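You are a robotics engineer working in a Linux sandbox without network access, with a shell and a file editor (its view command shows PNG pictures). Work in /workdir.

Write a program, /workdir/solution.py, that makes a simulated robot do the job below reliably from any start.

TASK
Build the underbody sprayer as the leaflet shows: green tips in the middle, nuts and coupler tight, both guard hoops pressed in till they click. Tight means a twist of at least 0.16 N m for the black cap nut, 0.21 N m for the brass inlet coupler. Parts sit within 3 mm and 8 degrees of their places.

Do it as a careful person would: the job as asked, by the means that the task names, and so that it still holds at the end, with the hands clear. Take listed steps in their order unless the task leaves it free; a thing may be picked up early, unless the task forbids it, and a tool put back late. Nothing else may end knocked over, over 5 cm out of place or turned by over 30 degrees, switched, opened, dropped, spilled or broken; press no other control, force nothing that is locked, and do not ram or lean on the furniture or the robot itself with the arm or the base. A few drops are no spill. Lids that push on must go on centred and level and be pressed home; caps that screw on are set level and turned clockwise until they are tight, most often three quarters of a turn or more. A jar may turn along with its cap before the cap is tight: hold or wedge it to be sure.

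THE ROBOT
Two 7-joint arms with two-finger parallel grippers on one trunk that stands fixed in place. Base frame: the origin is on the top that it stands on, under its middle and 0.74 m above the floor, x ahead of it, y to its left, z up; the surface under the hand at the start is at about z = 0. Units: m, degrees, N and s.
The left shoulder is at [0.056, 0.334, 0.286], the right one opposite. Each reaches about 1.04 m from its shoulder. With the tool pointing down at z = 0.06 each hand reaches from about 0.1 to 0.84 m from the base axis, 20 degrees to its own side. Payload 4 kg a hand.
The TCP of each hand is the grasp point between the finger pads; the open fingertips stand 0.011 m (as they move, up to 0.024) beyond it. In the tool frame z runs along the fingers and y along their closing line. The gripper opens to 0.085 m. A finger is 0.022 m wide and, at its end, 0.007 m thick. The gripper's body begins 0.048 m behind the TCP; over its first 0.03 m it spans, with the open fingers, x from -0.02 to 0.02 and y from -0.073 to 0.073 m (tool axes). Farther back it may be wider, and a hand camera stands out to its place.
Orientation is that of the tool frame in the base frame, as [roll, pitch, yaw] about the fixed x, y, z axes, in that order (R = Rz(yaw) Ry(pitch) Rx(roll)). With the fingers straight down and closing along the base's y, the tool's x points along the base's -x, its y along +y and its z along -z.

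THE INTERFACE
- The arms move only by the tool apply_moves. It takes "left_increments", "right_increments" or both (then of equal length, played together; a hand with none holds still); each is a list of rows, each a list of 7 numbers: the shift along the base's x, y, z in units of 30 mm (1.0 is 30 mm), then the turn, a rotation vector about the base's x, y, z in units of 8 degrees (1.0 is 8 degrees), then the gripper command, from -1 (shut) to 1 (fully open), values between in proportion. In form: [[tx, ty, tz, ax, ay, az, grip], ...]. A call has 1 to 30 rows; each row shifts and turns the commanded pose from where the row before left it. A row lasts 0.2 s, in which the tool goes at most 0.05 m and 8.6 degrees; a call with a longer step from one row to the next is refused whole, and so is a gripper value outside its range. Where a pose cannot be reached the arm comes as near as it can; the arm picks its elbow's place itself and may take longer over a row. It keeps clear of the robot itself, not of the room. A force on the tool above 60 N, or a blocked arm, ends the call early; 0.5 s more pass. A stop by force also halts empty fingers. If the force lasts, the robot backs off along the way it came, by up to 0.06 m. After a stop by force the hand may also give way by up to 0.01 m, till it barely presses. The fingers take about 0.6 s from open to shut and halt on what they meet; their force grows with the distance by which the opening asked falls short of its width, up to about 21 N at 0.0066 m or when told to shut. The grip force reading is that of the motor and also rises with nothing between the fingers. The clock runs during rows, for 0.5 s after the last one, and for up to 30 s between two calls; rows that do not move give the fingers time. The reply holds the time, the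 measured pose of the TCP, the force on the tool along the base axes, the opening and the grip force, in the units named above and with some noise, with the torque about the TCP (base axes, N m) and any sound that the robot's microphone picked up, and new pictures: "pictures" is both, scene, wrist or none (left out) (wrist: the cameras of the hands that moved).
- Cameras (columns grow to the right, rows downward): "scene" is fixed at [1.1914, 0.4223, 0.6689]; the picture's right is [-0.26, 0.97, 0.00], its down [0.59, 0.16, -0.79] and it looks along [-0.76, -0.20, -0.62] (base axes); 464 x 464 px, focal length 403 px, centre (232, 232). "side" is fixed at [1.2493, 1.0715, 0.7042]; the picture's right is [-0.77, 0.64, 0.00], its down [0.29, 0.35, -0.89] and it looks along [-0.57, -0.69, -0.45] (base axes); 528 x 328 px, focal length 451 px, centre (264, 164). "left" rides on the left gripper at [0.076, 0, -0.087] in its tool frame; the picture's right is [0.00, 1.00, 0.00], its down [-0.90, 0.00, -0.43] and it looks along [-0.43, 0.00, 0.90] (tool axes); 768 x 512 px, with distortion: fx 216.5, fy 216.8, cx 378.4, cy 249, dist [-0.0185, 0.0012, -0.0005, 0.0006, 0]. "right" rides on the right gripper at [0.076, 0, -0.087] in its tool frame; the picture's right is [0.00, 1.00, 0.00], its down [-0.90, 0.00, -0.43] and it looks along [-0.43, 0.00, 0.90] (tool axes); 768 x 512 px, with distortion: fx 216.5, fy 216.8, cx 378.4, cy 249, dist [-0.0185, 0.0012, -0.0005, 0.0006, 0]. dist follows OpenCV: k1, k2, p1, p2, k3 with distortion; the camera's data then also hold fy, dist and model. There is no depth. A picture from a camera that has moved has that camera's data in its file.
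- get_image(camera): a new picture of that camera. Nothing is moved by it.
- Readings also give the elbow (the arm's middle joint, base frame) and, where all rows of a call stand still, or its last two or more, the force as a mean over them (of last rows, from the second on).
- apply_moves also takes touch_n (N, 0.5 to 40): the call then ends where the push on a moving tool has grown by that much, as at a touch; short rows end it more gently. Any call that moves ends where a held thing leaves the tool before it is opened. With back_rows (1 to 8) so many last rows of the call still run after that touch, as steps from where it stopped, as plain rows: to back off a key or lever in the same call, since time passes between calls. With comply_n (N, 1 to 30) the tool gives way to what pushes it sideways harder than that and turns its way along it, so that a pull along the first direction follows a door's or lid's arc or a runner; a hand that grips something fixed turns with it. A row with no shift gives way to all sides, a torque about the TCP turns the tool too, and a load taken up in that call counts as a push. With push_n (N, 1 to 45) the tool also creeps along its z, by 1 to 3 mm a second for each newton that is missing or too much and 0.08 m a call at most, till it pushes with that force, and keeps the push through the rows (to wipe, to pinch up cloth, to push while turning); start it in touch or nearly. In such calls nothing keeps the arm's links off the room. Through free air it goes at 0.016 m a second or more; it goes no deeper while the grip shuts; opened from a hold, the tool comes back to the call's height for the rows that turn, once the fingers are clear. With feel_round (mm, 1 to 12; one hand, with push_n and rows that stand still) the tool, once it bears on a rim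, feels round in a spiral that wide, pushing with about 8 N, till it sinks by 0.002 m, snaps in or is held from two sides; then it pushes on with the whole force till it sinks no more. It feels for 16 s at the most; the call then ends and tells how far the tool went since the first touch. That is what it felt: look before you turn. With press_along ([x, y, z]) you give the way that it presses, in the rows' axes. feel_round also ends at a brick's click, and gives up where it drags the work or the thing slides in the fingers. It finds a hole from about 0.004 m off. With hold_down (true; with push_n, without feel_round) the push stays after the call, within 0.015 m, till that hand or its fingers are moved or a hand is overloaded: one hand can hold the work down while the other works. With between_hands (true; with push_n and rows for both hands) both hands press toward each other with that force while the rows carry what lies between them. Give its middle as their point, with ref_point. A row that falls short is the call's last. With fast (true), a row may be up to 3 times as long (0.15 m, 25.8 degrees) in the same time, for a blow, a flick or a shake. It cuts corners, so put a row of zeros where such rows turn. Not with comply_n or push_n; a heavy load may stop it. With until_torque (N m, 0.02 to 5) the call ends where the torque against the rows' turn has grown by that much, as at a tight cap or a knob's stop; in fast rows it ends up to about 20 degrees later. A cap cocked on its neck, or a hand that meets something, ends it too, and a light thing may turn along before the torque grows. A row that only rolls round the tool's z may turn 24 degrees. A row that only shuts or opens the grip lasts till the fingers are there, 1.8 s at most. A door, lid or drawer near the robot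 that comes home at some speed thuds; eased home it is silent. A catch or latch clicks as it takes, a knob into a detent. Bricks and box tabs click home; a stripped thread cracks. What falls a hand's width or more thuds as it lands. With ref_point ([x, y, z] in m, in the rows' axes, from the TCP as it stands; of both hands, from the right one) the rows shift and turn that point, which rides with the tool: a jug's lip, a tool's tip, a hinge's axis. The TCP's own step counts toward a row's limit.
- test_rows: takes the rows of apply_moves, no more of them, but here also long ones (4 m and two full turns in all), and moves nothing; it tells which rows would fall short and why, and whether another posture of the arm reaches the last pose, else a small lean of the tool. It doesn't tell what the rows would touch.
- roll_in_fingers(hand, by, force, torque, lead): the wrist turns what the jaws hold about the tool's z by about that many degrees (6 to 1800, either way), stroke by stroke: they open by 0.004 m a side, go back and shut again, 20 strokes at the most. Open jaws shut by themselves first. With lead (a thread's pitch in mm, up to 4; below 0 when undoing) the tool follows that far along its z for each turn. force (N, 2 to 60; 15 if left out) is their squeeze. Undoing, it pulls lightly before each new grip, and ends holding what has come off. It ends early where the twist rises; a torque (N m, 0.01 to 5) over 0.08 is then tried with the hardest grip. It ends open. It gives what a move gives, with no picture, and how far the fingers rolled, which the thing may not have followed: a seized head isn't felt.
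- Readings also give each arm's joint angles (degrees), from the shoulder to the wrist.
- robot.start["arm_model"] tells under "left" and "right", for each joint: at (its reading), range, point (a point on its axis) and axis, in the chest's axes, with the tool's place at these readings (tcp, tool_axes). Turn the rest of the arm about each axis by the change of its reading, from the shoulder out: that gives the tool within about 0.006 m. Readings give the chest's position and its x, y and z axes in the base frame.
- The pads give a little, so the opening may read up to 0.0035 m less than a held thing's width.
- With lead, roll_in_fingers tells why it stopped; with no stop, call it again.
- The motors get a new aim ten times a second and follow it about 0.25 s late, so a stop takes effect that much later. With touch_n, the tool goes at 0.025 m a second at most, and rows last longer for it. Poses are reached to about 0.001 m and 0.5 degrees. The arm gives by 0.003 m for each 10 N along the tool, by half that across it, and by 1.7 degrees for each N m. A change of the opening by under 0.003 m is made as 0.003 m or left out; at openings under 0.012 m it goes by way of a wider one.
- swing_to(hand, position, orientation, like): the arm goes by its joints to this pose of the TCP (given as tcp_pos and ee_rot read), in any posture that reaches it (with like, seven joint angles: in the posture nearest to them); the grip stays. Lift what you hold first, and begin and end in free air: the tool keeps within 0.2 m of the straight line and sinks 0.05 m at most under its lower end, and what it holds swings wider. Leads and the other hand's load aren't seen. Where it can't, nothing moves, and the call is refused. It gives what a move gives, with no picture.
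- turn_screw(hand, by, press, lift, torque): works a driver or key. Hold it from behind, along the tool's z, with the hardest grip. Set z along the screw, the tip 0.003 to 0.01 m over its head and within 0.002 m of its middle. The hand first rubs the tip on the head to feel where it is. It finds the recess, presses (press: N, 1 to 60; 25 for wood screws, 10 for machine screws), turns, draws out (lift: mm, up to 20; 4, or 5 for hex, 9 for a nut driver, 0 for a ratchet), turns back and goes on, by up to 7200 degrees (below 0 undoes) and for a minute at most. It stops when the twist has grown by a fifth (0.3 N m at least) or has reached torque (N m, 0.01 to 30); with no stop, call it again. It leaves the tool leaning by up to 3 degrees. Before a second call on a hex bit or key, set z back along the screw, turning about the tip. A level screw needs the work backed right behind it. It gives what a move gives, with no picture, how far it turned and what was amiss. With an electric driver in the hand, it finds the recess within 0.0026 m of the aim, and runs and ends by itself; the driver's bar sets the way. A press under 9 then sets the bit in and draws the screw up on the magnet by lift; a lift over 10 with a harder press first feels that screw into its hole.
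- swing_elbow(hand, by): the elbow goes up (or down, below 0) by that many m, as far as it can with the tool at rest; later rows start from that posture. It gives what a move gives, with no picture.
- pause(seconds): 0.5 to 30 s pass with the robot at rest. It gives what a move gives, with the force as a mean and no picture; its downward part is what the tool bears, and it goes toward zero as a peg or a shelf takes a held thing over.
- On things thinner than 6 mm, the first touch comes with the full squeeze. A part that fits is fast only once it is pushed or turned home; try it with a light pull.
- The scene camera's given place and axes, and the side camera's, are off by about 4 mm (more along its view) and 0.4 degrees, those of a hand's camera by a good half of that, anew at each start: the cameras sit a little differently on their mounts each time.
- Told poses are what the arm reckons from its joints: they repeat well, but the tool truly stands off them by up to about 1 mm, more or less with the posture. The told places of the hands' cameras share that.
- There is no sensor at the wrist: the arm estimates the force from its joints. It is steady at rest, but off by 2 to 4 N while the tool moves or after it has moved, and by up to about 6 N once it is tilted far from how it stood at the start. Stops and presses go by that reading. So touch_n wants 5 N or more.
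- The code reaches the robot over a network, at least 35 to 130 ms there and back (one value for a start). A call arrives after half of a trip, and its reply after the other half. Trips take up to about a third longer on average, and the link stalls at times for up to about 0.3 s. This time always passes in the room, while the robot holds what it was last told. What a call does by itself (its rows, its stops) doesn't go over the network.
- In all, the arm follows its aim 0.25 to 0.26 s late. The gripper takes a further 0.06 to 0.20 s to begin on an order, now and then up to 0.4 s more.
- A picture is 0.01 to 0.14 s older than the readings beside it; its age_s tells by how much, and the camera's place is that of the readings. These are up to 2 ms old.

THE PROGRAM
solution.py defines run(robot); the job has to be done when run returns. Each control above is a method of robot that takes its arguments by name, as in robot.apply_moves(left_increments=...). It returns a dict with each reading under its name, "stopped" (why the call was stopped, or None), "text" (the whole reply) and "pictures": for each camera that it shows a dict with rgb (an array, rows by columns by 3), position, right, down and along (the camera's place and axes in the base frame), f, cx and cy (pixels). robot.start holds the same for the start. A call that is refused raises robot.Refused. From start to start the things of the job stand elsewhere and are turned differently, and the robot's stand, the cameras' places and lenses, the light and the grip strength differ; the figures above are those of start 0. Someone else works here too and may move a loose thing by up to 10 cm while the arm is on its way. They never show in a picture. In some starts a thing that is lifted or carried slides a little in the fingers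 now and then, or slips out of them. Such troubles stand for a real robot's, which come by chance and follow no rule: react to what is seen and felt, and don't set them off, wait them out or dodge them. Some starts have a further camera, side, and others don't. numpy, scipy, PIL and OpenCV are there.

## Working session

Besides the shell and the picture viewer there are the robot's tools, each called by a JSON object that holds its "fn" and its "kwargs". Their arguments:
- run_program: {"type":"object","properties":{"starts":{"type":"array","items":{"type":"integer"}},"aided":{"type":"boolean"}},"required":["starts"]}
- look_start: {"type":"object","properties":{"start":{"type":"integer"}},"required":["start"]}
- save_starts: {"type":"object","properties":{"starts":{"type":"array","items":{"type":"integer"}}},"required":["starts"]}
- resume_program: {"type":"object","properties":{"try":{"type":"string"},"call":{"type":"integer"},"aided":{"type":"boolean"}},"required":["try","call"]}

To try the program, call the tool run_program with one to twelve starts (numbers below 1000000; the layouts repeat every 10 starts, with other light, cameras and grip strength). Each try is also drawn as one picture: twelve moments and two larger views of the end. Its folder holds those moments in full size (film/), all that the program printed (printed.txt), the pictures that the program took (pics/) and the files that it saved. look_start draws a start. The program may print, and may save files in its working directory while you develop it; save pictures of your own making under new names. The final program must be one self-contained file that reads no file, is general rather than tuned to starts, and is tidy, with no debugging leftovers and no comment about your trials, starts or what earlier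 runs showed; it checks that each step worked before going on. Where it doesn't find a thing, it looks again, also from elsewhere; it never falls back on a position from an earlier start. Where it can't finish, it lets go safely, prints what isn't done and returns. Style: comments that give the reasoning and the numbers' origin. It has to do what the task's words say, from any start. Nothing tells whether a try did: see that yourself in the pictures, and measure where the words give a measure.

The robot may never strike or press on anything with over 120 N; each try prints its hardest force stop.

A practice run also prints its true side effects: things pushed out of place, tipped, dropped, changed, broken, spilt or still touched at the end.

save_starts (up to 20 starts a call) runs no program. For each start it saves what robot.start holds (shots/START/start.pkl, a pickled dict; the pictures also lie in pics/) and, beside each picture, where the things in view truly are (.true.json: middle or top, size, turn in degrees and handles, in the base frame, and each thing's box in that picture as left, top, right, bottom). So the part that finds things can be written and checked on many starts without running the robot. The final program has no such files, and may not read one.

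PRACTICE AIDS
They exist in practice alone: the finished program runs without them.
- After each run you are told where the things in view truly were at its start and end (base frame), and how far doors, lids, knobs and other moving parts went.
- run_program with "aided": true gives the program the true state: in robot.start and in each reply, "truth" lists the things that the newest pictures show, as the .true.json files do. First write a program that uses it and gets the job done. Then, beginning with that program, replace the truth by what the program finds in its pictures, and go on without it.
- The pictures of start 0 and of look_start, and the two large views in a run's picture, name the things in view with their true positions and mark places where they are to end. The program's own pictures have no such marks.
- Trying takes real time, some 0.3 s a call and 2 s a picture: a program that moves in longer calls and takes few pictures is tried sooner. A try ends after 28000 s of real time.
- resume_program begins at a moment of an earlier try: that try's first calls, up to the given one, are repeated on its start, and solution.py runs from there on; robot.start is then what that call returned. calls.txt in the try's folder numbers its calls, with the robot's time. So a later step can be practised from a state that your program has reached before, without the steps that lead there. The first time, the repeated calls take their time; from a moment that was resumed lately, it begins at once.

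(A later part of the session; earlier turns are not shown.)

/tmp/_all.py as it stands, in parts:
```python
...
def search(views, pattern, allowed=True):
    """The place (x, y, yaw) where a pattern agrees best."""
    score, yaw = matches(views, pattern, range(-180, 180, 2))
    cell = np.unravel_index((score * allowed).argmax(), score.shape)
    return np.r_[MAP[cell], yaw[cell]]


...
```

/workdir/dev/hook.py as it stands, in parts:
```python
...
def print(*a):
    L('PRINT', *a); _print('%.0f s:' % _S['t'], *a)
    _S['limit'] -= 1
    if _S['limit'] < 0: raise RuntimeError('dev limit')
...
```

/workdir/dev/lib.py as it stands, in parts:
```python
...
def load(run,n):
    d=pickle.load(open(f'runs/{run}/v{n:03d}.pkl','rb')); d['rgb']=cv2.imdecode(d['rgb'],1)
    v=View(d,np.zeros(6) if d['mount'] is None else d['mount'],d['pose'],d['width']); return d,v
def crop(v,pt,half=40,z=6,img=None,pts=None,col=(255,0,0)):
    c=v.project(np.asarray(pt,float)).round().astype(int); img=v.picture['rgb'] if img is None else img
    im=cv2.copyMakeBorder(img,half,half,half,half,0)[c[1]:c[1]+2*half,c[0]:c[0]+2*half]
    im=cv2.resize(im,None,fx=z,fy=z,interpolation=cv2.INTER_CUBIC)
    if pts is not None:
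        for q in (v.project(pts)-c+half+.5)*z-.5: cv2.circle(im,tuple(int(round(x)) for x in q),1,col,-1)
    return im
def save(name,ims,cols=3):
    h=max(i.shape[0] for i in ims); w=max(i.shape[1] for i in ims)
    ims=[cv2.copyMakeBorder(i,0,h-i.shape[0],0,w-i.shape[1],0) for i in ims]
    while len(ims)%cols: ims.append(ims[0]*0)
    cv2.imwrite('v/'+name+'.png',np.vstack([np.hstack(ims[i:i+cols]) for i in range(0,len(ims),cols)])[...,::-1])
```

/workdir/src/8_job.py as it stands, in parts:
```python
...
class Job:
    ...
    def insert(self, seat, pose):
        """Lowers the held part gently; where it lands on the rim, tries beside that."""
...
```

```bash
cd /workdir; grep -v "edges" runs/023_start67/log.txt | awk '$1+0>=455 && $1+0<=640' | sed -e 's/ apply//' -e "s/'//g" -e 's/ J \[[^]]*\] ez [0-9.]*//' -e 's/  */ /g' | cut -c1-170 | head -120
```

```text
 455.0 #282 11 {touch_n: 8} p [565.9 116.4 35.7 -29.9 0.1 0.1] F [-0.2, -0.8, -0.1] Mz 0.08 w 42.4 
 456.1 #283 1 p [565.8 116.4 35.5 -29.9 0.1 0.1] F [-0.2, -0.8, -0.2] Mz 0.07 w 32.0 
 458.3 #284 8 p [565.1 116.6 80.8 -29.9 0.1 0.1] F [-0.4, 0.7, -1.1] Mz -0.06 w 32.0 
 458.3 PUT black nut (-46, -12)
 461.4 #285 12 p [291.0 142.7 175.1 49.8 -0.0 0.2] F [1.6, -1.5, -0.2] Mz 0.05 w 32.0 
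 461.4 VIEW 53
 461.4 INHAND black nut shift -0.4 0.7 0.0 score 0.94 
 461.4 SEEN green tip [340.4 200.6 91.5] yaw -175 tilt 0 score 0.89
 461.4 LOCATE black nut [340.4 200.6 86.5] yaw -175 tilt 0 score 0.00 off bar model -0.3 -0.4 0.0
 463.3 #287 2 p [340.7 199.8 154.7 49.7 -0.0 0.1] F [-1.4, -1.3, -0.7] Mz 0.06 w 32.0 
 464.9 #288 5 {touch_n: 8} p [340.9 200.5 138.3 49.8 -0.0 0.1] F [0.4, -1.4, 1.7] Mz 0.17 w 32.0 
 471.1 #289 29 {touch_n: 6} p [341.3 201.2 108.5 49.8 -0.0 0.2] F [-1.7, -0.6, 2.4] Mz 0.1 w 32.0 STOP stopped in row 28 (left hand): the force on the tool changed by as 
 473.7 #290 10 {push_n: 7} p [341.2 201.3 108.2 49.8 0.2 0.2] F [-0.9, 1.4, 5.0] Mz 0.09 w 32.0 
 490.6 #291 10 {push_n: 7, feel_round: 4} p [340.2 208.2 103.2 49.4 -0.8 0.1] F [-6.8, -0.8, 7.3] Mz -0.11 w 32.0 the left tool went since the first touch: [-0.0007, 0.00
 490.6 INSERTED True above rest -2.3 nudge -0.4 7.5
 492.1 #292 1 p [340.1 208.3 103.2 49.4 -0.8 0.0] F [-1.3, -2.6, 0.6] Mz -0.08 w 40.0 
 493.7 #293 5 p [344.1 208.1 145.5 49.4 -0.3 -0.5] F [1.1, -0.4, -1.0] Mz -0.13 w 40.0 
 495.9 #294 3 p [299.1 139.5 157.0 54.3 0.2 -0.1] F [0.5, -0.4, -0.2] Mz 0.04 w 40.0 
 495.9 VIEW 54
 495.9 SEEN None
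 495.9 PRINT Trying again: the black nut is not seen in its seat.
 498.0 #296 7 p [299.4 139.8 228.0 54.3 0.2 -0.2] F [-0.7, 0.4, -0.7] Mz -0.01 w 40.0 
 502.4 #297 19 p [297.6 161.9 204.2 -74.8 -0.2 0.1] F [-0.9, -1.9, 0.8] Mz -0.01 w 85.2 
 502.4 VIEW 55
 507.1 #299 20 p [295.7 150.2 203.9 65.1 -0.2 -0.2] F [-1.0, 0.8, -1.8] Mz 0.05 w 85.2 
 507.1 VIEW 56
 509.9 #301 10 p [300.3 155.7 197.7 -0.1 5.0 0.3] F [-1.1, -0.5, -2.6] Mz 0.09 w 85.2 
 509.9 VIEW 57
 509.9 best 160 [ 0.2954 0.1894 -173.2237] [] share 0.59
 512.9 #303 8 p [541.3 -4.0 143.6 -16.8 7.9 0.0] F [0.0, -0.7, -0.2] Mz -0.08 w 85.2 
 512.9 VIEW 58
 514.6 #305 5 p [539.4 149.6 143.6 -10.2 8.1 0.0] F [-1.9, -1.4, 0.0] Mz -0.02 w 85.2 
 514.6 VIEW 59
 516.4 #307 5 p [538.3 291.5 144.1 -2.5 8.1 -0.1] F [-0.4, -0.2, -0.1] Mz 0.14 w 85.2 
 516.4 VIEW 60
 516.4 best 270 [ 0.6197 0.1676 359.7588] [] share 0.69
 516.4 identify black nut [97.5 209.8 12.5] yaw 0 tilt 0 score 0.53
 516.4 identify black nut [335.5 -142.5 12.5] yaw 0 tilt 0 score 0.36
 526.7 #309 12 p [94.1 202.7 197.5 -76.6 -0.0 0.1] F [-0.2, 0.3, 0.7] Mz 0.05 w 85.2 
 526.7 VIEW 61
 529.3 #311 9 p [215.3 275.6 177.8 -21.1 -0.2 -0.1] F [-0.9, -0.6, -1.1] Mz 0.05 w 85.2 
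 529.3 VIEW 62
 531.4 #313 6 p [410.4 282.9 172.6 -8.3 0.1 0.3] F [-0.5, -0.4, 0.4] Mz 0.0 w 85.2 
 531.4 VIEW 63
 533.1 #315 5 p [439.6 129.1 172.9 -28.5 -0.0 0.0] F [-0.3, -0.8, 0.0] Mz 0.02 w 85.2 
 533.1 VIEW 64
 535.0 #317 6 p [255.9 126.3 172.9 -47.2 0.1 -0.1] F [-2.4, 0.4, -0.4] Mz 0.04 w 85.2 
 535.0 VIEW 65
 537.0 #319 6 p [97.3 121.5 173.7 -80.6 -0.2 0.0] F [1.6, -0.6, 0.2] Mz -0.1 w 85.2 
 537.0 VIEW 66
 537.0 SURVEY bar [ 0.2954 0.1894 -173.2237] tray [ 0.6197 0.1676 359.7588] leaflet [ 0.262 -0.061 -176. ] mount [ 0.4189 -2.8302 -0.7519 -6.6869 0.158 1.0608]
 537.0 black nut [575.7 280.8 16.5] yaw 0 tilt 0 score 0.85
 537.0 black nut [565.6 168.4 16.5] yaw 0 tilt 0 score 0.92
 537.0 brass coupler [466.6 65.4 15.9] yaw -20 tilt 90 score 0.86
 537.0 TAKE black nut [565.6 168.4 16.5] yaw 0 tilt 0 score 0.92 pose [565.6 168.4 35.9 -20.0 0.0 0.0] open 42.0 cost 0.0 for (-46, -12)
 548.3 #321 13 p [494.1 193.7 88.6 -20.2 -0.1 0.0] F [-1.4, -0.4, -0.2] Mz -0.03 w 41.6 
 548.3 VIEW 67
 548.3 REPLAN black nut [565.9 168.0 16.5] yaw 0 tilt 0 score 0.92 pose [565.9 168.0 35.9 -20.0 0.0 0.0] open 42.0 cost 0.0
 549.8 #323 3 p [566.0 167.9 80.6 -19.8 0.1 -0.1] F [-1.0, 0.2, 0.4] Mz 0.01 w 41.6 
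 549.8 VIEW 68
 549.8 identify black nut [565.8 168.4 16.5] yaw 0 tilt 0 score 0.89
 551.1 #325 1 p [565.7 168.3 81.0 -19.7 0.2 -0.2] F [0.3, 0.2, 1.3] Mz 0.02 w 41.6 
 553.9 #326 11 {touch_n: 8} p [565.9 167.9 35.4 -20.2 0.1 -0.2] F [1.4, -0.5, 1.4] Mz 0.04 w 41.6 
 555.6 #327 1 p [565.8 168.0 35.4 -20.2 0.1 -0.2] F [1.5, -0.6, 1.6] Mz 0.04 w 31.2 
 557.8 #328 8 p [565.6 167.6 80.9 -20.2 0.2 -0.1] F [-1.0, -2.5, -0.7] Mz -0.06 w 31.2 
 557.8 PUT black nut (-46, -12)
 561.0 #329 12 p [302.1 141.7 175.4 60.0 0.1 0.0] F [1.4, -1.2, 0.4] Mz 0.01 w 31.2 
 561.0 VIEW 69
 561.0 INHAND black nut shift -0.8 -0.4 -0.0 score 0.94 
 561.0 SEEN green tip [340.0 206.5 91.5] yaw -173 tilt 0 score 0.65
 561.0 LOCATE black nut [340.0 206.5 86.5] yaw -173 tilt 0 score 0.00 off bar model 0.4 -0.2 0.0
 562.1 #331 2 p [339.4 207.1 153.9 59.9 0.1 -0.1] F [1.7, -0.5, 0.4] Mz 0.05 w 31.2 
 563.7 #332 5 {touch_n: 8} p [339.8 206.9 137.8 59.9 0.2 0.0] F [1.1, -1.2, 0.3] Mz 0.01 w 30.8 
 566.5 #333 29 {touch_n: 6} p [340.1 206.4 127.4 59.9 0.2 0.0] F [0.4, -0.1, 2.3] Mz 0.05 w 30.8 STOP stopped in row 11 (left hand): the force on the tool changed by as m
 569.0 #334 10 {push_n: 7} p [340.3 206.2 127.4 59.8 0.1 -0.1] F [-0.6, 0.5, 8.0] Mz 0.07 w 30.8 
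 585.8 #335 10 {push_n: 7, feel_round: 4} p [340.8 206.7 127.4 59.6 0.3 -0.1] F [-1.6, 1.1, 4.6] Mz 0.08 w 30.8 the left tool went since the first touch: [0.0007, 0.0003,
 587.0 #336 3 p [341.2 206.0 136.4 60.6 -0.2 -0.5] F [0.3, -0.9, -1.2] Mz -0.14 w 30.8 
 587.9 #337 1 {touch_n: 8} p [340.6 206.4 136.8 60.6 -0.2 -0.4] F [1.2, -1.0, -0.3] Mz -0.03 w 30.8 
 590.3 #338 29 {touch_n: 6} p [340.9 207.2 127.5 60.6 -0.2 -0.4] F [1.6, -0.3, 2.9] Mz -0.06 w 30.8 STOP stopped in row 9 (left hand): the force on the tool changed by as
 593.0 #339 10 {push_n: 7} p [341.0 207.1 127.4 60.2 -0.1 -0.3] F [0.6, 0.4, 5.5] Mz -0.02 w 30.8 
 610.0 #340 10 {push_n: 7, feel_round: 4} p [341.9 207.0 127.4 60.1 -0.1 -0.2] F [-1.9, 2.3, 7.3] Mz -0.03 w 30.8 the left tool went since the first touch: [0.0012, 0.0, 
 611.2 #341 3 p [342.8 206.1 136.0 60.1 0.4 -0.3] F [-0.6, -0.4, -1.6] Mz -0.03 w 30.8 
 612.0 #342 1 {touch_n: 8} p [339.5 205.3 136.6 60.0 0.4 -0.3] F [-0.3, 0.8, -1.5] Mz -0.03 w 30.8 
 614.4 #343 29 {touch_n: 6} p [339.3 205.6 127.2 60.1 0.4 -0.3] F [-0.6, -1.4, 1.2] Mz -0.08 w 30.8 STOP stopped in row 9 (left hand): the force on the tool changed by as
 617.0 #344 10 {push_n: 7} p [339.4 205.5 127.1 60.0 0.3 -0.2] F [-1.4, -0.7, 6.6] Mz -0.09 w 30.8 
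 633.8 #345 10 {push_n: 7, feel_round: 4} p [341.1 205.3 127.2 59.9 0.3 -0.2] F [-3.9, 1.3, 6.6] Mz 0.05 w 30.8 the left tool went since the first touch: [0.0014, 0.0, -0
 635.0 #346 3 p [341.0 205.0 135.5 60.2 -0.0 -0.1] F [0.8, -0.5, -1.0] Mz -0.05 w 30.8 
 636.6 #347 5 p [341.3 205.1 181.1 60.2 -0.0 -0.2] F [0.0, -1.9, -1.6] Mz -0.02 w 30.8 
 636.6 INSERTED False above rest 75.7 nudge 1.4 -1.4
 636.6 PRINT Trying again: the black nut would not go in.
 638.6 #348 7 p [341.3 205.4 250.9 60.1 -0.0 -0.1] F [1.9, 0.0, -1.4] Mz -0.05 w 30.8 
```

```bash
cd /workdir; grep -E "SURVEY|FEEL|SCREW|DONE (black|brass)" runs/023_start66/log.txt | cut -c1-100
```

```text
  35.5 SURVEY bar [  0.4161   0.0729 175.9786] tray [0.72   0.1713 0.1664] leaflet [   0.31    -0.03
 373.3 SCREW 0 51.943552972490835 -108.05644702750917
 415.0 FEEL mean -0.04 peak 0.00 zero 0.06 sd 0.10 turned 770
 426.2 FEEL mean -0.01 peak 0.03 zero 0.05 sd 0.09 turned 921
 436.3 FEEL mean -0.03 peak -0.02 zero 0.05 sd 0.09 turned 1081
 451.6 FEEL mean 0.51 peak 0.67 zero 0.05 sd 0.09 turned 1190
 455.9 DONE black nut (-132, -12) turned 1225
 470.7 SURVEY bar [  0.4163   0.0743 176.2072] tray [0.7203 0.1717 0.2561] leaflet [   0.31    -0.03
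 522.7 SCREW 0 47.87730455700682 -112.12269544299318
 565.2 FEEL mean -0.00 peak 0.00 zero 0.09 sd 0.08 turned 770
 575.5 FEEL mean -0.05 peak -0.05 zero 0.09 sd 0.08 turned 930
 585.8 FEEL mean 0.03 peak 0.04 zero 0.08 sd 0.08 turned 1090
 601.0 FEEL mean 0.40 peak 0.59 zero 0.07 sd 0.08 turned 1196
 605.8 DONE black nut (-46, -12) turned 1231
 620.1 SURVEY bar [  0.4142   0.095  149.665 ] tray [0.7198 0.1713 0.2061] leaflet [   0.31    -0.03
 653.2 SCREW 0 47.06236370075125 -112.93763629924875
 693.3 FEEL mean 0.04 peak 0.12 zero 0.05 sd 0.11 turned 770
 704.2 FEEL mean -0.02 peak 0.04 zero 0.04 sd 0.11 turned 930
 720.1 FEEL mean 0.01 peak 0.08 zero 0.03 sd 0.11 turned 1110
 734.6 FEEL mean 0.31 peak 0.52 zero 0.05 sd 0.12 turned 1192
 739.0 DONE black nut (46, -12) turned 1227
 748.8 SURVEY bar [  0.4146   0.0967 148.0164] tray [0.7201 0.1718 0.1767] leaflet [   0.31    -0.03
 780.8 SCREW 0 47.36512280759564 -112.63487719240436
 826.9 FEEL mean -0.05 peak -0.03 zero 0.05 sd 0.15 turned 819
 838.8 FEEL mean 0.01 peak 0.02 zero 0.06 sd 0.14 turned 979
 848.6 FEEL mean -0.09 peak -0.07 zero 0.06 sd 0.14 turned 1139
 862.1 FEEL mean 0.31 peak 0.49 zero 0.05 sd 0.13 turned 1205
 866.1 DONE black nut (132, -12) turned 1240
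 875.8 SURVEY bar [  0.4139   0.0971 148.0296] tray [0.7206 0.1714 0.2984] leaflet [   0.31    -0.03
 963.6 SCREW 0 39.78759174619273 -120.21240825380727
1005.3 FEEL mean -0.03 peak -0.02 zero 0.09 sd 0.10 turned 770
1021.0 FEEL mean 0.06 peak 0.16 zero 0.08 sd 0.09 turned 950
1030.9 FEEL mean -0.02 peak 0.01 zero 0.08 sd 0.09 turned 1090
1044.0 FEEL mean 0.32 peak 0.53 zero 0.08 sd 0.09 turned 1135
1048.0 DONE brass coupler (0, 46) turned 1170
1071.4 SURVEY bar [  0.4145   0.0996 147.6493] tray [0.7197 0.1709 0.2371] leaflet [   0.31    -0.03
1127.0 SURVEY bar [  0.4148   0.1003 147.7407] tray [0.7197 0.1709 0.2371] leaflet [   0.31    -0.03
```

```bash
cd /workdir; grep -v "edges\|VIEW" runs/023_start66/log.txt | awk '$1+0>=505 && $1+0<=607' | sed -e 's/ apply//' -e "s/'//g" -e 's/ J \[[^]]*\] ez [0-9.]*//' -e 's/  */ /g' | cut -c1-150
```

```text
 514.6 #302 10 {push_n: 7, feel_round: 4} p [458.8 80.1 105.0 50.4 1.1 -0.7] F [3.4, -6.1, 5.4] Mz -0.11 w 30.7 the left tool went since the first tou
 514.6 INSERTED True above rest -0.5 nudge -6.1 -3.6
 516.0 #303 1 p [458.7 80.5 104.9 50.4 1.2 -0.6] F [0.8, 0.3, -1.6] Mz -0.11 w 39.2 
 517.5 #304 5 p [456.2 84.6 144.8 50.4 1.2 -0.7] F [-1.1, 1.9, -1.7] Mz -0.11 w 39.2 
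 518.9 #305 3 p [410.0 30.2 156.4 48.2 0.3 0.3] F [2.2, 1.4, -0.8] Mz 0.14 w 39.2 
 518.9 SEEN black nut [458.8 81.6 86.5] yaw 176 tilt 0 score 0.77
 520.2 #307 2 p [458.4 84.1 147.9 48.1 -0.2 0.0] F [-0.4, 0.8, -0.2] Mz 0.04 w 44.0 
 522.7 #308 10 {touch_n: 8} p [457.9 83.2 104.1 48.1 -0.1 0.0] F [-0.1, 1.6, -0.1] Mz 0.1 w 44.0 
 522.7 SCREW 0 47.87730455700682 -112.12269544299318
 524.2 #309 1 p [458.9 82.1 104.7 47.6 -0.0 -0.2] F [2.1, -0.6, -1.3] Mz 0.12 w 31.2 
 527.9 #310 16 {fast: False, push_n: 5} p [458.6 80.5 104.0 -72.4 0.2 0.0] F [0.0, -2.9, 6.0] Mz 0.16 w 31.2 
 529.3 #311 1 p [458.6 80.6 104.0 -72.4 0.1 0.0] F [-0.4, -0.3, -1.8] Mz 0.23 w 41.3 
 531.2 #312 6 {fast: True} p [457.7 83.6 101.6 48.2 -0.2 -0.1] F [-1.2, 0.3, -1.7] Mz 0.06 w 41.3 
 532.4 #313 1 p [458.6 83.5 102.0 48.1 -0.2 -0.3] F [1.4, -1.8, -2.1] Mz 0.1 w 31.2 
 534.7 #314 8 {fast: True} p [456.3 82.9 101.0 -112.1 -0.1 0.1] F [-3.0, -1.5, -0.8] Mz 0.03 w 31.2 
 536.1 #315 1 p [456.3 82.9 101.0 -112.1 -0.2 0.1] F [1.3, -0.5, -1.9] Mz 0.02 w 41.3 
 538.6 #316 8 {fast: True} p [458.4 83.8 101.1 48.1 -0.2 0.1] F [0.1, 1.6, -1.9] Mz 0.07 w 41.3 
 539.7 #317 1 p [457.6 84.4 101.3 48.1 -0.2 0.3] F [-1.5, 2.8, -0.9] Mz -0.01 w 31.7 
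 542.1 #318 8 {fast: True} p [457.3 83.9 100.2 -112.3 -0.1 0.3] F [-5.0, 1.6, -2.0] Mz 0.04 w 31.7 
 543.9 #319 1 p [457.6 83.9 100.2 -112.8 -0.1 0.5] F [-0.4, 1.9, -2.2] Mz 0.05 w 40.8 
 546.3 #320 8 {fast: True} p [458.0 83.1 100.8 48.2 -0.3 0.2] F [1.2, 2.1, -1.4] Mz 0.07 w 40.8 
 547.3 #321 1 p [458.0 84.2 99.9 48.3 -0.3 0.3] F [0.9, 3.0, -1.1] Mz 0.19 w 32.0 
 549.7 #322 8 {fast: True} p [457.8 84.8 98.6 -112.2 -0.3 0.3] F [-2.1, 1.1, -2.2] Mz 0.17 w 32.0 
 551.5 #323 1 p [457.9 84.9 98.6 -112.6 -0.2 0.4] F [0.9, 0.5, -2.6] Mz 0.08 w 40.8 
 554.1 #324 8 {fast: True} p [458.5 83.9 98.9 48.3 -0.2 0.2] F [-0.9, 0.7, -1.4] Mz 0.18 w 40.8 
 555.3 #325 1 p [458.0 84.1 99.6 48.3 -0.2 0.2] F [-1.4, 1.2, -0.1] Mz 0.14 w 30.7 
 557.6 #326 8 {fast: True, until_torque: 0.3} p [458.2 84.0 98.6 -112.2 -0.4 0.4] F [-3.7, 2.4, -1.0] Mz 0.15 w 30.7 
 558.6 #327 1 p [458.6 83.7 98.6 -112.1 -0.2 0.3] F [-0.1, 0.3, -0.5] Mz 0.13 w 41.3 
 561.0 #328 8 {fast: True} p [457.9 83.4 98.6 48.1 -0.1 0.1] F [-0.1, 0.1, -1.9] Mz -0.09 w 41.3 
 562.2 #329 1 p [458.1 83.4 98.6 48.0 -0.1 0.1] F [0.1, -0.9, -0.8] Mz 0.01 w 32.0 
 563.0 #330 1 {fast: True} p [458.1 83.4 98.6 45.5 -0.1 0.1] F [-1.0, 0.6, -1.1] Mz 0.08 w 32.0 
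 563.7 #331 1 {fast: True} p [458.1 83.4 98.6 43.2 -0.1 0.1] F [0.8, 1.5, -1.5] Mz 0.05 w 32.0 
 564.5 #332 1 {fast: True} p [458.1 83.4 98.6 40.5 -0.1 0.1] F [1.1, 2.6, -1.8] Mz 0.13 w 32.0 
 565.2 #333 1 {fast: True} p [458.1 83.4 98.5 38.2 -0.1 0.1] F [0.3, 1.4, -1.9] Mz 0.07 w 32.0 
 565.2 FEEL mean -0.00 peak 0.00 zero 0.09 sd 0.08 turned 770
 567.9 #334 8 {fast: True, until_torque: 0.3} p [458.0 84.2 97.6 -111.8 -0.4 0.4] F [-0.6, 1.4, -1.4] Mz 0.19 w 32.0 
 569.1 #335 1 p [458.2 84.2 97.7 -111.8 -0.4 0.4] F [0.3, 1.6, -1.4] Mz 0.19 w 40.8 
 571.5 #336 8 {fast: True} p [458.5 82.9 97.8 48.3 -0.2 0.0] F [-0.1, 1.4, -1.7] Mz 0.0 w 40.8 
 572.5 #337 1 p [458.4 84.0 97.5 48.3 -0.2 0.0] F [0.3, 0.7, -1.9] Mz 0.06 w 31.7 
 573.2 #338 1 {fast: True} p [458.5 83.9 97.5 45.6 -0.2 0.0] F [0.6, -0.3, -2.7] Mz 0.04 w 31.7 
 574.0 #339 1 {fast: True} p [458.5 83.9 97.5 43.3 -0.2 0.0] F [-0.8, -1.1, -1.1] Mz 0.03 w 31.7 
 574.8 #340 1 {fast: True} p [458.5 83.9 97.5 40.6 -0.2 0.0] F [0.4, 1.2, -1.8] Mz 0.03 w 31.7 
 575.5 #341 1 {fast: True} p [458.5 83.9 97.5 38.3 -0.2 0.0] F [-0.6, 0.5, -0.3] Mz 0.04 w 31.7 
 575.5 FEEL mean -0.05 peak -0.05 zero 0.09 sd 0.08 turned 930
 578.2 #342 8 {fast: True, until_torque: 0.3} p [457.3 84.6 96.3 -112.3 -0.5 0.4] F [-1.7, 2.1, -2.8] Mz 0.05 w 31.7 
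 579.2 #343 1 p [458.7 84.1 97.7 -112.0 -0.3 0.2] F [-0.2, 1.6, -1.6] Mz 0.05 w 40.8 
 581.6 #344 8 {fast: True} p [458.2 83.1 97.8 48.2 -0.3 0.1] F [-0.2, -0.6, -0.5] Mz -0.01 w 40.8 
 582.8 #345 1 p [457.9 84.4 97.3 48.3 -0.4 0.2] F [-1.3, -0.1, -1.2] Mz 0.03 w 30.7 
 583.5 #346 1 {fast: True} p [457.9 84.3 97.3 45.5 -0.4 0.2] F [0.6, -0.1, -1.5] Mz 0.08 w 30.7 
 584.2 #347 1 {fast: True} p [457.9 84.3 97.3 43.0 -0.4 0.2] F [-0.3, -0.1, -0.8] Mz 0.19 w 30.7 
 585.0 #348 1 {fast: True} p [457.9 84.3 97.3 40.7 -0.4 0.2] F [-0.6, 1.1, -1.6] Mz 0.03 w 30.7 
 585.8 #349 1 {fast: True} p [457.9 84.3 97.3 38.2 -0.4 0.2] F [-1.4, 2.2, -0.3] Mz 0.12 w 30.7 
 585.8 FEEL mean 0.03 peak 0.04 zero 0.08 sd 0.08 turned 1090
 587.5 #350 8 {fast: True, until_torque: 0.3} p [458.5 84.7 97.2 -38.1 -0.2 0.2] F [1.2, 3.3, -2.4] Mz -0.13 w 30.7 STOP stopped in row 6 (left hand):
 588.4 #351 1 p [457.5 84.8 97.3 -36.9 -0.2 0.2] F [0.7, 0.5, -1.4] Mz 0.17 w 41.3 
 590.1 #352 5 {fast: True} p [457.7 80.8 99.9 49.2 -0.1 0.0] F [0.0, 2.1, -1.2] Mz -0.01 w 41.3 
 591.3 #353 1 p [456.3 82.0 99.8 49.3 -0.1 0.2] F [-2.1, 3.5, -1.7] Mz 0.0 w 31.2 
 592.0 #354 1 {fast: True} p [457.0 81.5 99.8 47.7 -0.2 0.2] F [-4.0, 0.9, 0.7] Mz 0.56 w 31.2 
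 592.8 #355 1 {fast: True} p [458.1 82.0 99.8 45.1 -0.1 0.2] F [-3.0, 1.0, -1.3] Mz 0.46 w 31.2 
 594.3 #356 1 {fast: True} p [458.4 81.6 99.8 42.1 -0.1 0.2] F [-1.3, 1.2, -1.4] Mz 0.48 w 31.2 
 595.0 #357 1 {fast: True} p [458.4 81.9 99.8 40.0 -0.0 0.1] F [-1.1, 1.9, -2.7] Mz 0.62 w 31.2 
 595.8 #358 1 {fast: True} p [458.4 81.9 99.8 37.5 -0.0 0.1] F [0.5, 1.2, -2.3] Mz 0.66 w 31.7 
 596.5 #359 1 {fast: True} p [458.2 82.0 99.8 35.0 -0.0 0.1] F [0.1, 0.7, -2.8] Mz 0.64 w 31.7 
 597.3 #360 1 {fast: True} p [457.9 81.6 99.8 32.7 -0.0 0.1] F [-0.7, 1.6, -1.6] Mz 0.69 w 32.0 
 598.0 #361 1 {fast: True} p [458.0 81.8 99.9 30.1 -0.0 0.1] F [-0.5, 0.8, -2.2] Mz 0.41 w 32.0 
 598.8 #362 1 {fast: True} p [457.9 82.0 99.9 27.4 0.1 0.1] F [-1.2, 1.9, -1.3] Mz 0.42 w 32.0 
 599.5 #363 1 {fast: True} p [457.7 82.0 99.9 25.0 -0.0 0.1] F [-0.6, 1.8, -0.8] Mz 0.33 w 32.0 
 600.3 #364 1 {fast: True} p [457.1 81.6 99.9 22.1 -0.1 0.1] F [-2.0, 2.4, -1.3] Mz 0.29 w 32.0 
 601.0 #365 1 {fast: True} p [457.6 82.0 99.9 19.7 -0.2 0.1] F [-2.2, 2.3, -0.9] Mz 0.17 w 31.7 
 601.0 FEEL mean 0.40 peak 0.59 zero 0.07 sd 0.08 turned 1196
 602.6 #366 5 {fast: False} p [458.1 81.7 100.2 -15.5 -0.1 0.3] F [-0.1, 1.1, -1.9] Mz 0.27 w 31.2 
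 604.3 #367 1 p [458.0 81.8 99.9 -16.0 -0.1 0.3] F [-0.2, -0.1, -2.8] Mz 0.06 w 39.2 
 605.8 #368 5 p [458.0 81.3 151.0 -16.0 0.1 0.2] F [-0.1, 0.3, -3.1] Mz -0.1 w 39.2 
 605.8 DONE black nut (-46, -12) turned 1231
```

```bash
cd /workdir; cat > /tmp/v1.py <<'E'
exec(open('dev/lib.py').read())
ims=[]
for n in 53,54,57,69:
    d,v=load('023_start67',n); ims.append(crop(v,[.340,.204,.095],60,4))
save('a',ims,2)
E
python3 /tmp/v1.py; grep -E "SURVEY bar|SEEN|LOCATE|INSERTED" runs/023_start67/log.txt | awk '$1+0<500' | cut -c1-130; grep "#291" runs/023_start67/log.txt
```

```text
  35.9 SURVEY bar [   0.2952    0.187  -174.2239] tray [ 0.6198  0.1679 -0.2415] leaflet [   0.262   -0.061 -176.   ] mount [ 0.41
  62.8 LOCATE blue strainer [425.1 212.3 83.0] yaw -173 tilt 0 score 0.00 off bar model -0.2 0.0 0.0
  71.4 INSERTED True above rest -0.5 nudge 0.2 0.8
  75.9 SEEN blue strainer [425.0 212.2 83.0] yaw -174 tilt 0 score 0.82
  91.2 LOCATE blue strainer [339.6 203.7 83.0] yaw -174 tilt 0 score 0.00 off bar model -0.2 0.1 0.0
  99.6 INSERTED True above rest 0.5 nudge -0.1 0.2
 104.0 SEEN blue strainer [339.2 203.4 83.0] yaw -174 tilt 0 score 0.81
 119.7 LOCATE blue strainer [248.2 194.3 83.0] yaw -174 tilt 0 score 0.00 off bar model -0.0 0.0 0.0
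 128.2 INSERTED True above rest -0.2 nudge -0.3 -0.1
 132.1 SEEN blue strainer [247.9 193.9 83.0] yaw -174 tilt 0 score 0.81
 148.1 LOCATE red strainer [299.8 141.2 83.0] yaw -174 tilt 0 score 0.00 off bar model -0.1 -0.1 0.0
 156.3 INSERTED True above rest 1.1 nudge -0.2 -0.1
 161.1 SEEN red strainer [299.5 140.5 83.0] yaw -174 tilt 0 score 0.81
 178.2 LOCATE blue strainer [162.7 185.3 83.0] yaw -174 tilt 0 score 0.00 off bar model 0.0 -0.3 0.0
 188.1 INSERTED True above rest -0.4 nudge 0.3 0.0
 192.6 SEEN blue strainer [163.1 185.1 83.0] yaw -174 tilt 0 score 0.82
 209.1 SEEN blue strainer [339.2 203.2 83.0] yaw -174 tilt 0 score 0.81
 209.1 LOCATE green tip [339.2 203.2 91.5] yaw -174 tilt 0 score 0.00 off bar model -0.6 -0.4 0.0
 226.7 INSERTED True above rest -0.8 nudge -0.1 0.4
 231.2 SEEN green tip [338.9 202.8 91.5] yaw -174 tilt 0 score 0.90
 247.1 SEEN blue strainer [248.2 193.6 83.0] yaw -174 tilt 0 score 0.81
 247.1 LOCATE green tip [248.2 193.6 91.5] yaw -174 tilt 0 score 0.00 off bar model -0.0 -0.7 0.0
 252.5 INSERTED True above rest -0.9 nudge 0.0 -0.3
 256.4 SEEN green tip [249.4 194.4 91.5] yaw -174 tilt 0 score 0.90
 272.1 SEEN blue strainer [425.1 212.2 83.0] yaw -174 tilt 0 score 0.81
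 272.1 LOCATE yellow tip [425.1 212.2 91.5] yaw -174 tilt 0 score 0.00 off bar model -0.3 -0.0 0.0
 278.0 INSERTED True above rest -1.4 nudge -0.5 -0.1
 282.9 SEEN yellow tip [424.3 211.7 91.5] yaw -174 tilt 0 score 0.76
 299.2 SEEN blue strainer [163.2 185.3 83.0] yaw -174 tilt 0 score 0.82
 299.2 LOCATE yellow tip [163.2 185.3 91.5] yaw -174 tilt 0 score 0.00 off bar model 0.6 -0.4 0.0
 304.5 INSERTED True above rest -1.7 nudge -0.4 -0.2
 309.7 SEEN yellow tip [162.8 185.0 91.5] yaw -174 tilt 0 score 0.64
 326.0 SEEN yellow tip [424.8 211.5 91.5] yaw -174 tilt 0 score 0.74
 326.0 LOCATE black nut [424.8 211.5 86.5] yaw -174 tilt 0 score 0.00 off bar model -0.5 -0.7 0.0
 334.8 INSERTED True above rest 2.3 nudge 0.2 -1.3
 338.8 SEEN black nut [425.8 211.1 86.5] yaw -174 tilt 0 score 0.72
 445.8 SURVEY bar [   0.296     0.1849 -174.7718] tray [ 0.6197  0.1677 -0.2128] leaflet [   0.262   -0.061 -176.   ] mount [ 0.41
 461.4 SEEN green tip [340.4 200.6 91.5] yaw -175 tilt 0 score 0.89
 461.4 LOCATE black nut [340.4 200.6 86.5] yaw -175 tilt 0 score 0.00 off bar model -0.3 -0.4 0.0
 490.6 INSERTED True above rest -2.3 nudge -0.4 7.5
 495.9 SEEN None
 490.6   #291 apply 10 {'push_n': 7, 'feel_round': 4} p [340.2 208.2 103.2 49.4 -0.8 0.1] F [-6.8, -0.8, 7.3] Mz -0.11 w 32.0 J [41, 21, 23, 129, -16, 33, -54] ez 0.68  the left tool went since the first touch: [-0.0007, 0.0076, -0.005]
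```

View /workdir/v/a.png

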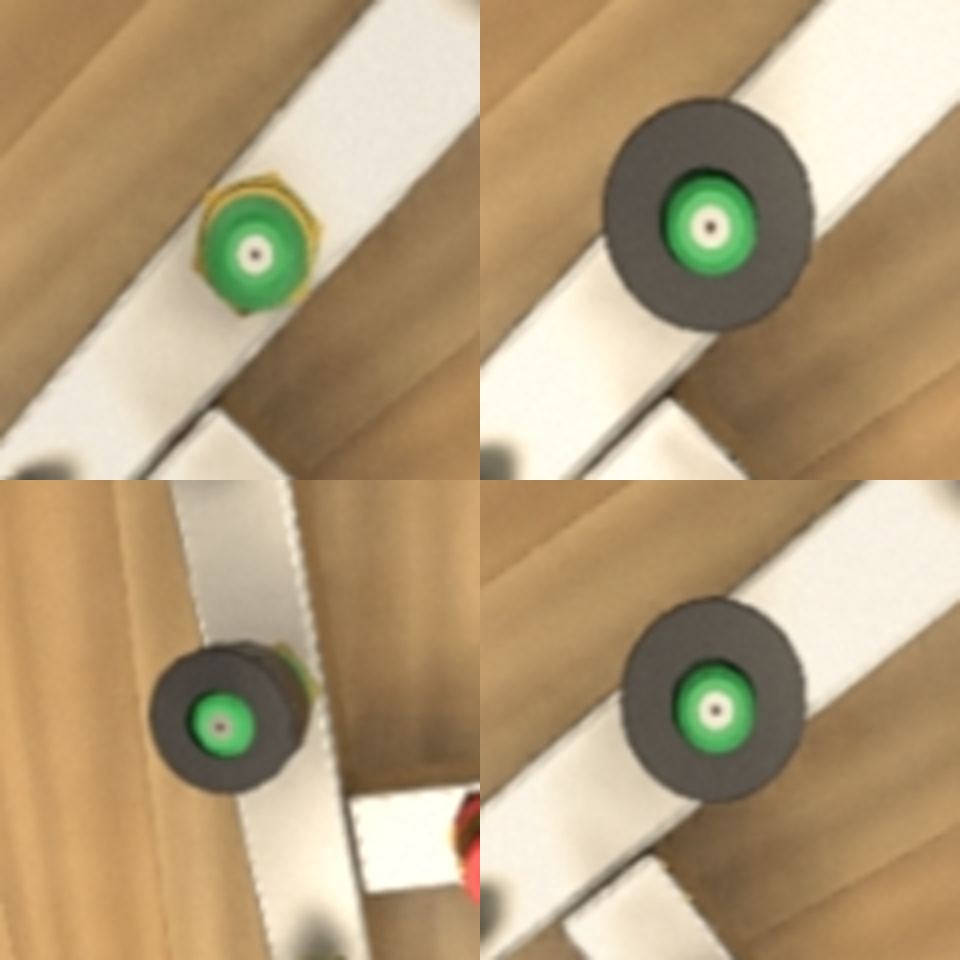

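```bash
cd /workdir; cat > dev/t_caps.py <<'E'
import re,glob,sys,numpy as np
for f in sorted(sum([glob.glob(f'runs/{p}_start*/log.txt') for p in sys.argv[1:]],[])):
    L=open(f).read().split('\n'); yaw=None; cur=None; out=[]
    for i,l in enumerate(L):
        m=re.search(r'SURVEY bar \[ *(\S+) +(\S+) +(\S+?) *\]',l)
        if m:
            y=np.array([float(v) for v in m.groups()])
            if cur and yaw is not None:
                print(f[5:16],cur,'turn %.1f'%((y[2]-yaw[2]+180)%360-180),'shift %.0f'%(1000*np.hypot(*(y-yaw)[:2])))
            cur=None; yaw=y
        m=re.search(r'DONE (black nut|brass coupler) (\(.*\)) turned (\d+)',l)
        if m:
            j=max(k for k in range(i) if 'FEEL' in L[k]); z=float(re.search(r'zero (\S+)',L[j]).group(1)); r=[]; k=j-1
            while "apply 1 {'fast'" in L[k]: r.insert(0,float(re.search(r'Mz (\S+)',L[k]).group(1))-z); k-=1
            st='S' if 'STOP' in L[k-3] else '-'
            p=max(k for k in range(i) if 'PUT' in L[k]); q=next(k for k in range(p,i) if 'INSERTED' in L[k])
            ins=''.join('F' if 'feel_round' in x else 'p' if 'push_n' in x else '' for x in L[p:q])
            cur='%-10s %-3s %s %s'%(m.group(2),ins,st,' '.join('%2.0f'%(100*v) for v in r))
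E
python3 dev/t_caps.py 018 023
```

```text
018_start50 (-132, -12)     S 28 16 25 23 22 12 10 13 55 32 39 24 turn -0.3 shift 0
018_start50 (-46, -12)     S 22 25 22  7  8 10 14  7 32 47 50 37 turn -0.2 shift 3
018_start50 (46, -12)      S 13 -4 -1 36 45 39 25 25 18 21 23  7 turn -0.4 shift 2
018_start50 (132, -12)     S 23 24 15 20 11 37 49 42 16 20 11 11 turn -0.2 shift 3
018_start50 (0, 46)        - 22 38 33 26 27  5 13 11  0  4  7 -1 turn -3.4 shift 3
018_start51 (-132, -12)     -  5 23 28 31 14 49 70 87 78 62 50 41 turn -0.1 shift 1
018_start51 (-46, -12)     S 23 24 43 49 56 53 40 39 44 31 42 39 turn -0.7 shift 0
018_start51 (46, -12)      S 13 -1 20 20 27 19 14 17  9  4 40 42 turn -0.0 shift 1
018_start51 (132, -12)     S 29 33 18 31 29 36 47 43 59 70 65 71 turn -0.3 shift 1
018_start51 (0, 46)        - 12 23 25 32 22 29 37  9 18 30 35 55 turn -0.6 shift 1
018_start52 (132, -12) pF  S 20 41 40 70 50 63 64 69 64 57 47 48 turn -0.7 shift 2
018_start52 (46, -12)      - 56 53 42 43 33 22 18 37 56 76 71 66 turn -0.1 shift 1
018_start52 (-46, -12) pF  S 12 28 41 26  5 39 73 75 68 44 56 51 turn -2.8 shift 5
018_start52 (-132, -12) pF  S -6  0 19 18 22 48 40 54 60 69 59 67 turn -1.6 shift 0
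018_start52 (0, 46)        -  7 13 32 26 39 37 34 46 39 42 57 58 turn -0.4 shift 1
018_start53 (-132, -12)     S 39 34 27 32 34 20 20 45 49 49 55 69 turn -0.0 shift 0
018_start53 (-46, -12)     S 34 54 66 56 49 35 43 26 32 17 15 20 turn -1.3 shift 0
018_start53 (46, -12)      - 30 32 36 23 20 16 30 31 41 62 62 43 turn -0.0 shift 1
018_start53 (132, -12)     -  4 16 27 34 34 45 26 21 30 18 31 55 turn -0.3 shift 0
018_start53 (0, 46)        -  0 15  7 21 36 21 16 22  7 11 22 38 turn 0.1 shift 1
018_start54 (132, -12)     - 36 33 18 23 35 37 25 17 20 14  8 19 turn -0.5 shift 0
018_start54 (46, -12)      S 21 47 22 28 16 10 23 19 34  0 -2 -7 turn 0.0 shift 1
018_start54 (-46, -12)     S  5 13 46 46 23 15 25 23 24 13 15 12 turn -0.1 shift 1
018_start54 (-132, -12)     S 17 16 33 13 11 -5  0 45 53 34 47 34 turn -0.1 shift 0
018_start54 (0, 46)        - 10 16 43 28 31 37 23 29 18 11 31 10 turn -1.0 shift 1
018_start55 (132, -12) p   S 10 13 34 48 49 51 41 43 38 28 32 32 turn 0.1 shift 1
018_start55 (46, -12)  p   S 44 38 40 33 30 32 26 24 15  6  8 40 turn 0.2 shift 2
018_start55 (-46, -12) p   S 34 36 32 34 28 25 26 18 14 14 28 15 turn -0.4 shift 2
018_start55 (-132, -12) p   S 25 43 25 38 33 35 33 21 25 25 26 10 turn -0.4 shift 3
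018_start55 (0, 46)        S 19 18 20  7 13  6 12 29 31 21 25 21 turn -0.5 shift 1
018_start56 (-132, -12) pF  - 51 79 69 65 59 55 60 44 39 32 14 18 turn -2.2 shift 4
018_start56 (-46, -12)     S 12 19 14 20 51 42 42 31 33 26 25 26 turn -0.4 shift 1
018_start56 (46, -12)  p   S 57 59 72 69 66 81 71 80 59 54 42 43 turn -5.2 shift 5
018_start56 (132, -12)     S 73 80 66 62 65 53 45 41 27 22 19 16 turn -0.9 shift 1
018_start56 (0, 46)        - 11 11 17 42 43 44 31 29 36 39 35 38 turn -0.5 shift 4
018_start57 (-132, -12)     - -7 15 44 40 43 33 38 36 30 29 37 30 turn -0.2 shift 1
018_start57 (-46, -12)     S  6 16  7  9 17 30 28 21 20 23 20 16 turn 0.0 shift 1
018_start57 (46, -12)      S 20 21 22 17 14  4 14 30 31 32 31 32 turn -0.3 shift 1
018_start57 (132, -12)     - 26 41 57 45 40 49 40 36 32 37 28 21 turn -0.4 shift 1
018_start57 (0, 46)        S 36 48 60 33 34 28 27 29 33 17 20  9 turn -0.7 shift 0
018_start58 (132, -12)     S 19 25 54 51 67 68 62 71 71 47 48 50 turn -0.2 shift 2
018_start58 (46, -12)      S 69 67 45 43 33 34 37 26 21 24 40 54 turn 0.1 shift 2
018_start58 (-46, -12)     S 41 73 54 57 53 56 34 28 36 20  8 37 turn -3.2 shift 5
018_start58 (-132, -12) p   S 51 77 87 72 70 58 56 35 36 37 27 34 turn -4.3 shift 6
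018_start58 (0, 46)        -  9  4 18 32 22 31 15 24 25 48 51 50 turn 0.1 shift 2
018_start59 (-132, -12)     S 21 45 49 60 49 52 48 50 48 37 35 26 turn -0.4 shift 2
018_start59 (-46, -12) p   S 29 20 14 18 12 38 51 66 56 48 41 34 turn -1.9 shift 3
018_start59 (46, -12)      S 53 45 45 44 39 40 28 33 29 23  9 20 turn -0.1 shift 2
018_start59 (132, -12)     S 23 23 33 30 27 23 19 12  4 26 31 48 turn 0.1 shift 1
018_start59 (0, 46)        - 14 16 15 14  9 15 19 29 25 27 28 23 turn -0.5 shift 2
023_start60 (-132, -12)     S 27 18  3  3 11  7  7  7 34 37 25 22 turn -0.2 shift 1
023_start60 (-46, -12)     - 13 14 13  6  8 21 25 19 16 27 20 22 turn -0.3 shift 2
023_start60 (46, -12)      - 15 21 24 25 18 15 23 26 15 12 30 36 turn -1.0 shift 1
023_start60 (132, -12)     -  3  4 14 30 24 28 54 63 47 42 38 17 turn 0.2 shift 1
023_start60 (0, 46)        - 36 28 23 27 15 13 13 19 15 11 18 43 turn -1.7 shift 1
023_start61 (-132, -12)     S 24 16 21 37 32 45 43 42 47 30 36 35 turn -0.0 shift 2
023_start61 (-46, -12)     S 14  7 35 46 36 38 36 32 22 13 24 17 turn -0.0 shift 1
023_start61 (46, -12)  p   S 21 32 45 33 32 40 36 37 30 20 21  9 turn -0.4 shift 1
023_start61 (132, -12)     - 38 46 43 35 34 40 31 17 28 25 18 51 turn -0.3 shift 2
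023_start61 (0, 46)        S 12 12 14 15 13 16 26 16  5 29 54 40 turn -0.1 shift 1
023_start62 (132, -12)     S 25 22 20  9 16 24 -4  4 11 49 36 45 turn -0.4 shift 2
023_start62 (46, -12)  p   S 27  6 14  5 26 20 -10 10 23 28 35 18 turn -0.1 shift 2
023_start62 (-46, -12)     - 32 46 41 39 46  8 22 17  4 12  5  6 turn -0.6 shift 3
023_start62 (-132, -12) p   S 20 16 31 49 47 23 31 35  7 16 18  6 turn 0.1 shift 2
023_start62 (0, 46)        - 14 16  9  5  7 24 14 -1 17 27 21 28 turn -1.6 shift 3
023_start63 (-132, -12)     -  5 70 72 61 68 55 56 57 45 46 35 26 turn 0.4 shift 2
023_start63 (-46, -12) p   S -8  9  8 21 26 17 16 52 75 77 44 48 turn -0.9 shift 4
023_start63 (46, -12)      S 25 31 22 10 12 41 34 44 40 48 54 60 turn -3.0 shift 2
023_start63 (132, -12)     S 54 42 31 35 39 25 10 19 49 69 51 56 turn -0.5 shift 2
023_start63 (0, 46)        - 28 23 19 39 28 30 30 22 23 21 18 18 turn -0.0 shift 0
023_start64 (132, -12)     S 32 57 61 64 56 41 60 56 50 50 39 27 turn -0.0 shift 3
023_start64 (46, -12)      S 48 45 33 44 44 27 27 29 20 47 61 71 turn -1.6 shift 2
023_start64 (-46, -12)     S 51 44 67 75 59 44 55 49 36 33 29 28 turn -0.3 shift 1
023_start64 (-132, -12)     - 21 28 38 40 36 -6  3 54 74 67 63 47 turn -0.0 shift 1
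023_start64 (0, 46)        - -3 23 19 37 44 48 46 51 36 33 32 22 turn -0.1 shift 1
023_start65 (132, -12)     S 29 30  6 49 71 59 59 51 57 59 50 35 turn 0.1 shift 1
023_start65 (46, -12)      S  4  6 -10 58 50 30 26 34 29 28 17 24 turn -0.2 shift 1
023_start65 (-46, -12)     S 23 16 30 22 10 15 15 39 31 27 37 53 turn -0.7 shift 1
023_start65 (-132, -12)     S 23 54 51 51 71 48 51 51 51 44 34 28 turn -0.6 shift 1
023_start65 (0, 46)        -  4  1  4 16 24 33 31 30 15 21 20 21 turn 0.1 shift 3
023_start66 (-132, -12) p   S 39 17 49 52 47 71 68 61 63 54 44 46 turn 0.2 shift 1
023_start66 (-46, -12) pF  S 49 39 41 55 59 57 62 34 35 26 22 10 turn -26.5 shift 21
023_start66 (46, -12)      S 41 55 33 21 25 12 15 21 -10 31 47 76 turn -1.6 shift 2
023_start66 (132, -12)     S -10 15 41 25 10 43 33 42 53 53 30 35 turn 0.0 shift 1
023_start66 (0, 46)        S 47 53 30 29 34 18  8  3  4 44 49 68 turn -0.4 shift 3
023_start67 (-132, -12)     S 19 14 -7 19 36 52 38 31 32 27 27 20 turn -0.5 shift 2
023_start68 (132, -12)     S 23 38 17 28 25 19 33 45 56 36 34 33 turn -0.2 shift 1
023_start68 (46, -12)      -  7 18 16 33 33 57 51 76 34 27 27 23 turn -0.0 shift 1
023_start68 (-46, -12)     S -24  5 45 38 24 13 13  8 -6  4 42 47 turn -0.4 shift 2
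023_start68 (-132, -12) pF  S 37 44 52 56 38 64 47 45 34 14 39 28 turn -1.1 shift 1
023_start68 (0, 46)        S  4  4  7 17 15 25 14 16 28 11 29 36 turn 0.3 shift 1
023_start69 (-132, -12)     S 44 51 55 58 59 57 41 47 44 30 33 29 turn -0.4 shift 3
023_start69 (-46, -12)     S 34 38 33 30 15 29 49 43 55 58 57 50 turn -0.8 shift 3
023_start69 (46, -12)      S 42 55 49 65 50 45 40 46 43 45 39 25 turn -3.4 shift 1
023_start69 (132, -12)     - 25 19 30 54 73 60 42 45 40 31 29 27 turn -0.4 shift 2
023_start69 (0, 46)        S 43 45 27 33 22 31 23 17  7 21 32 39 turn -0.3 shift 2
```

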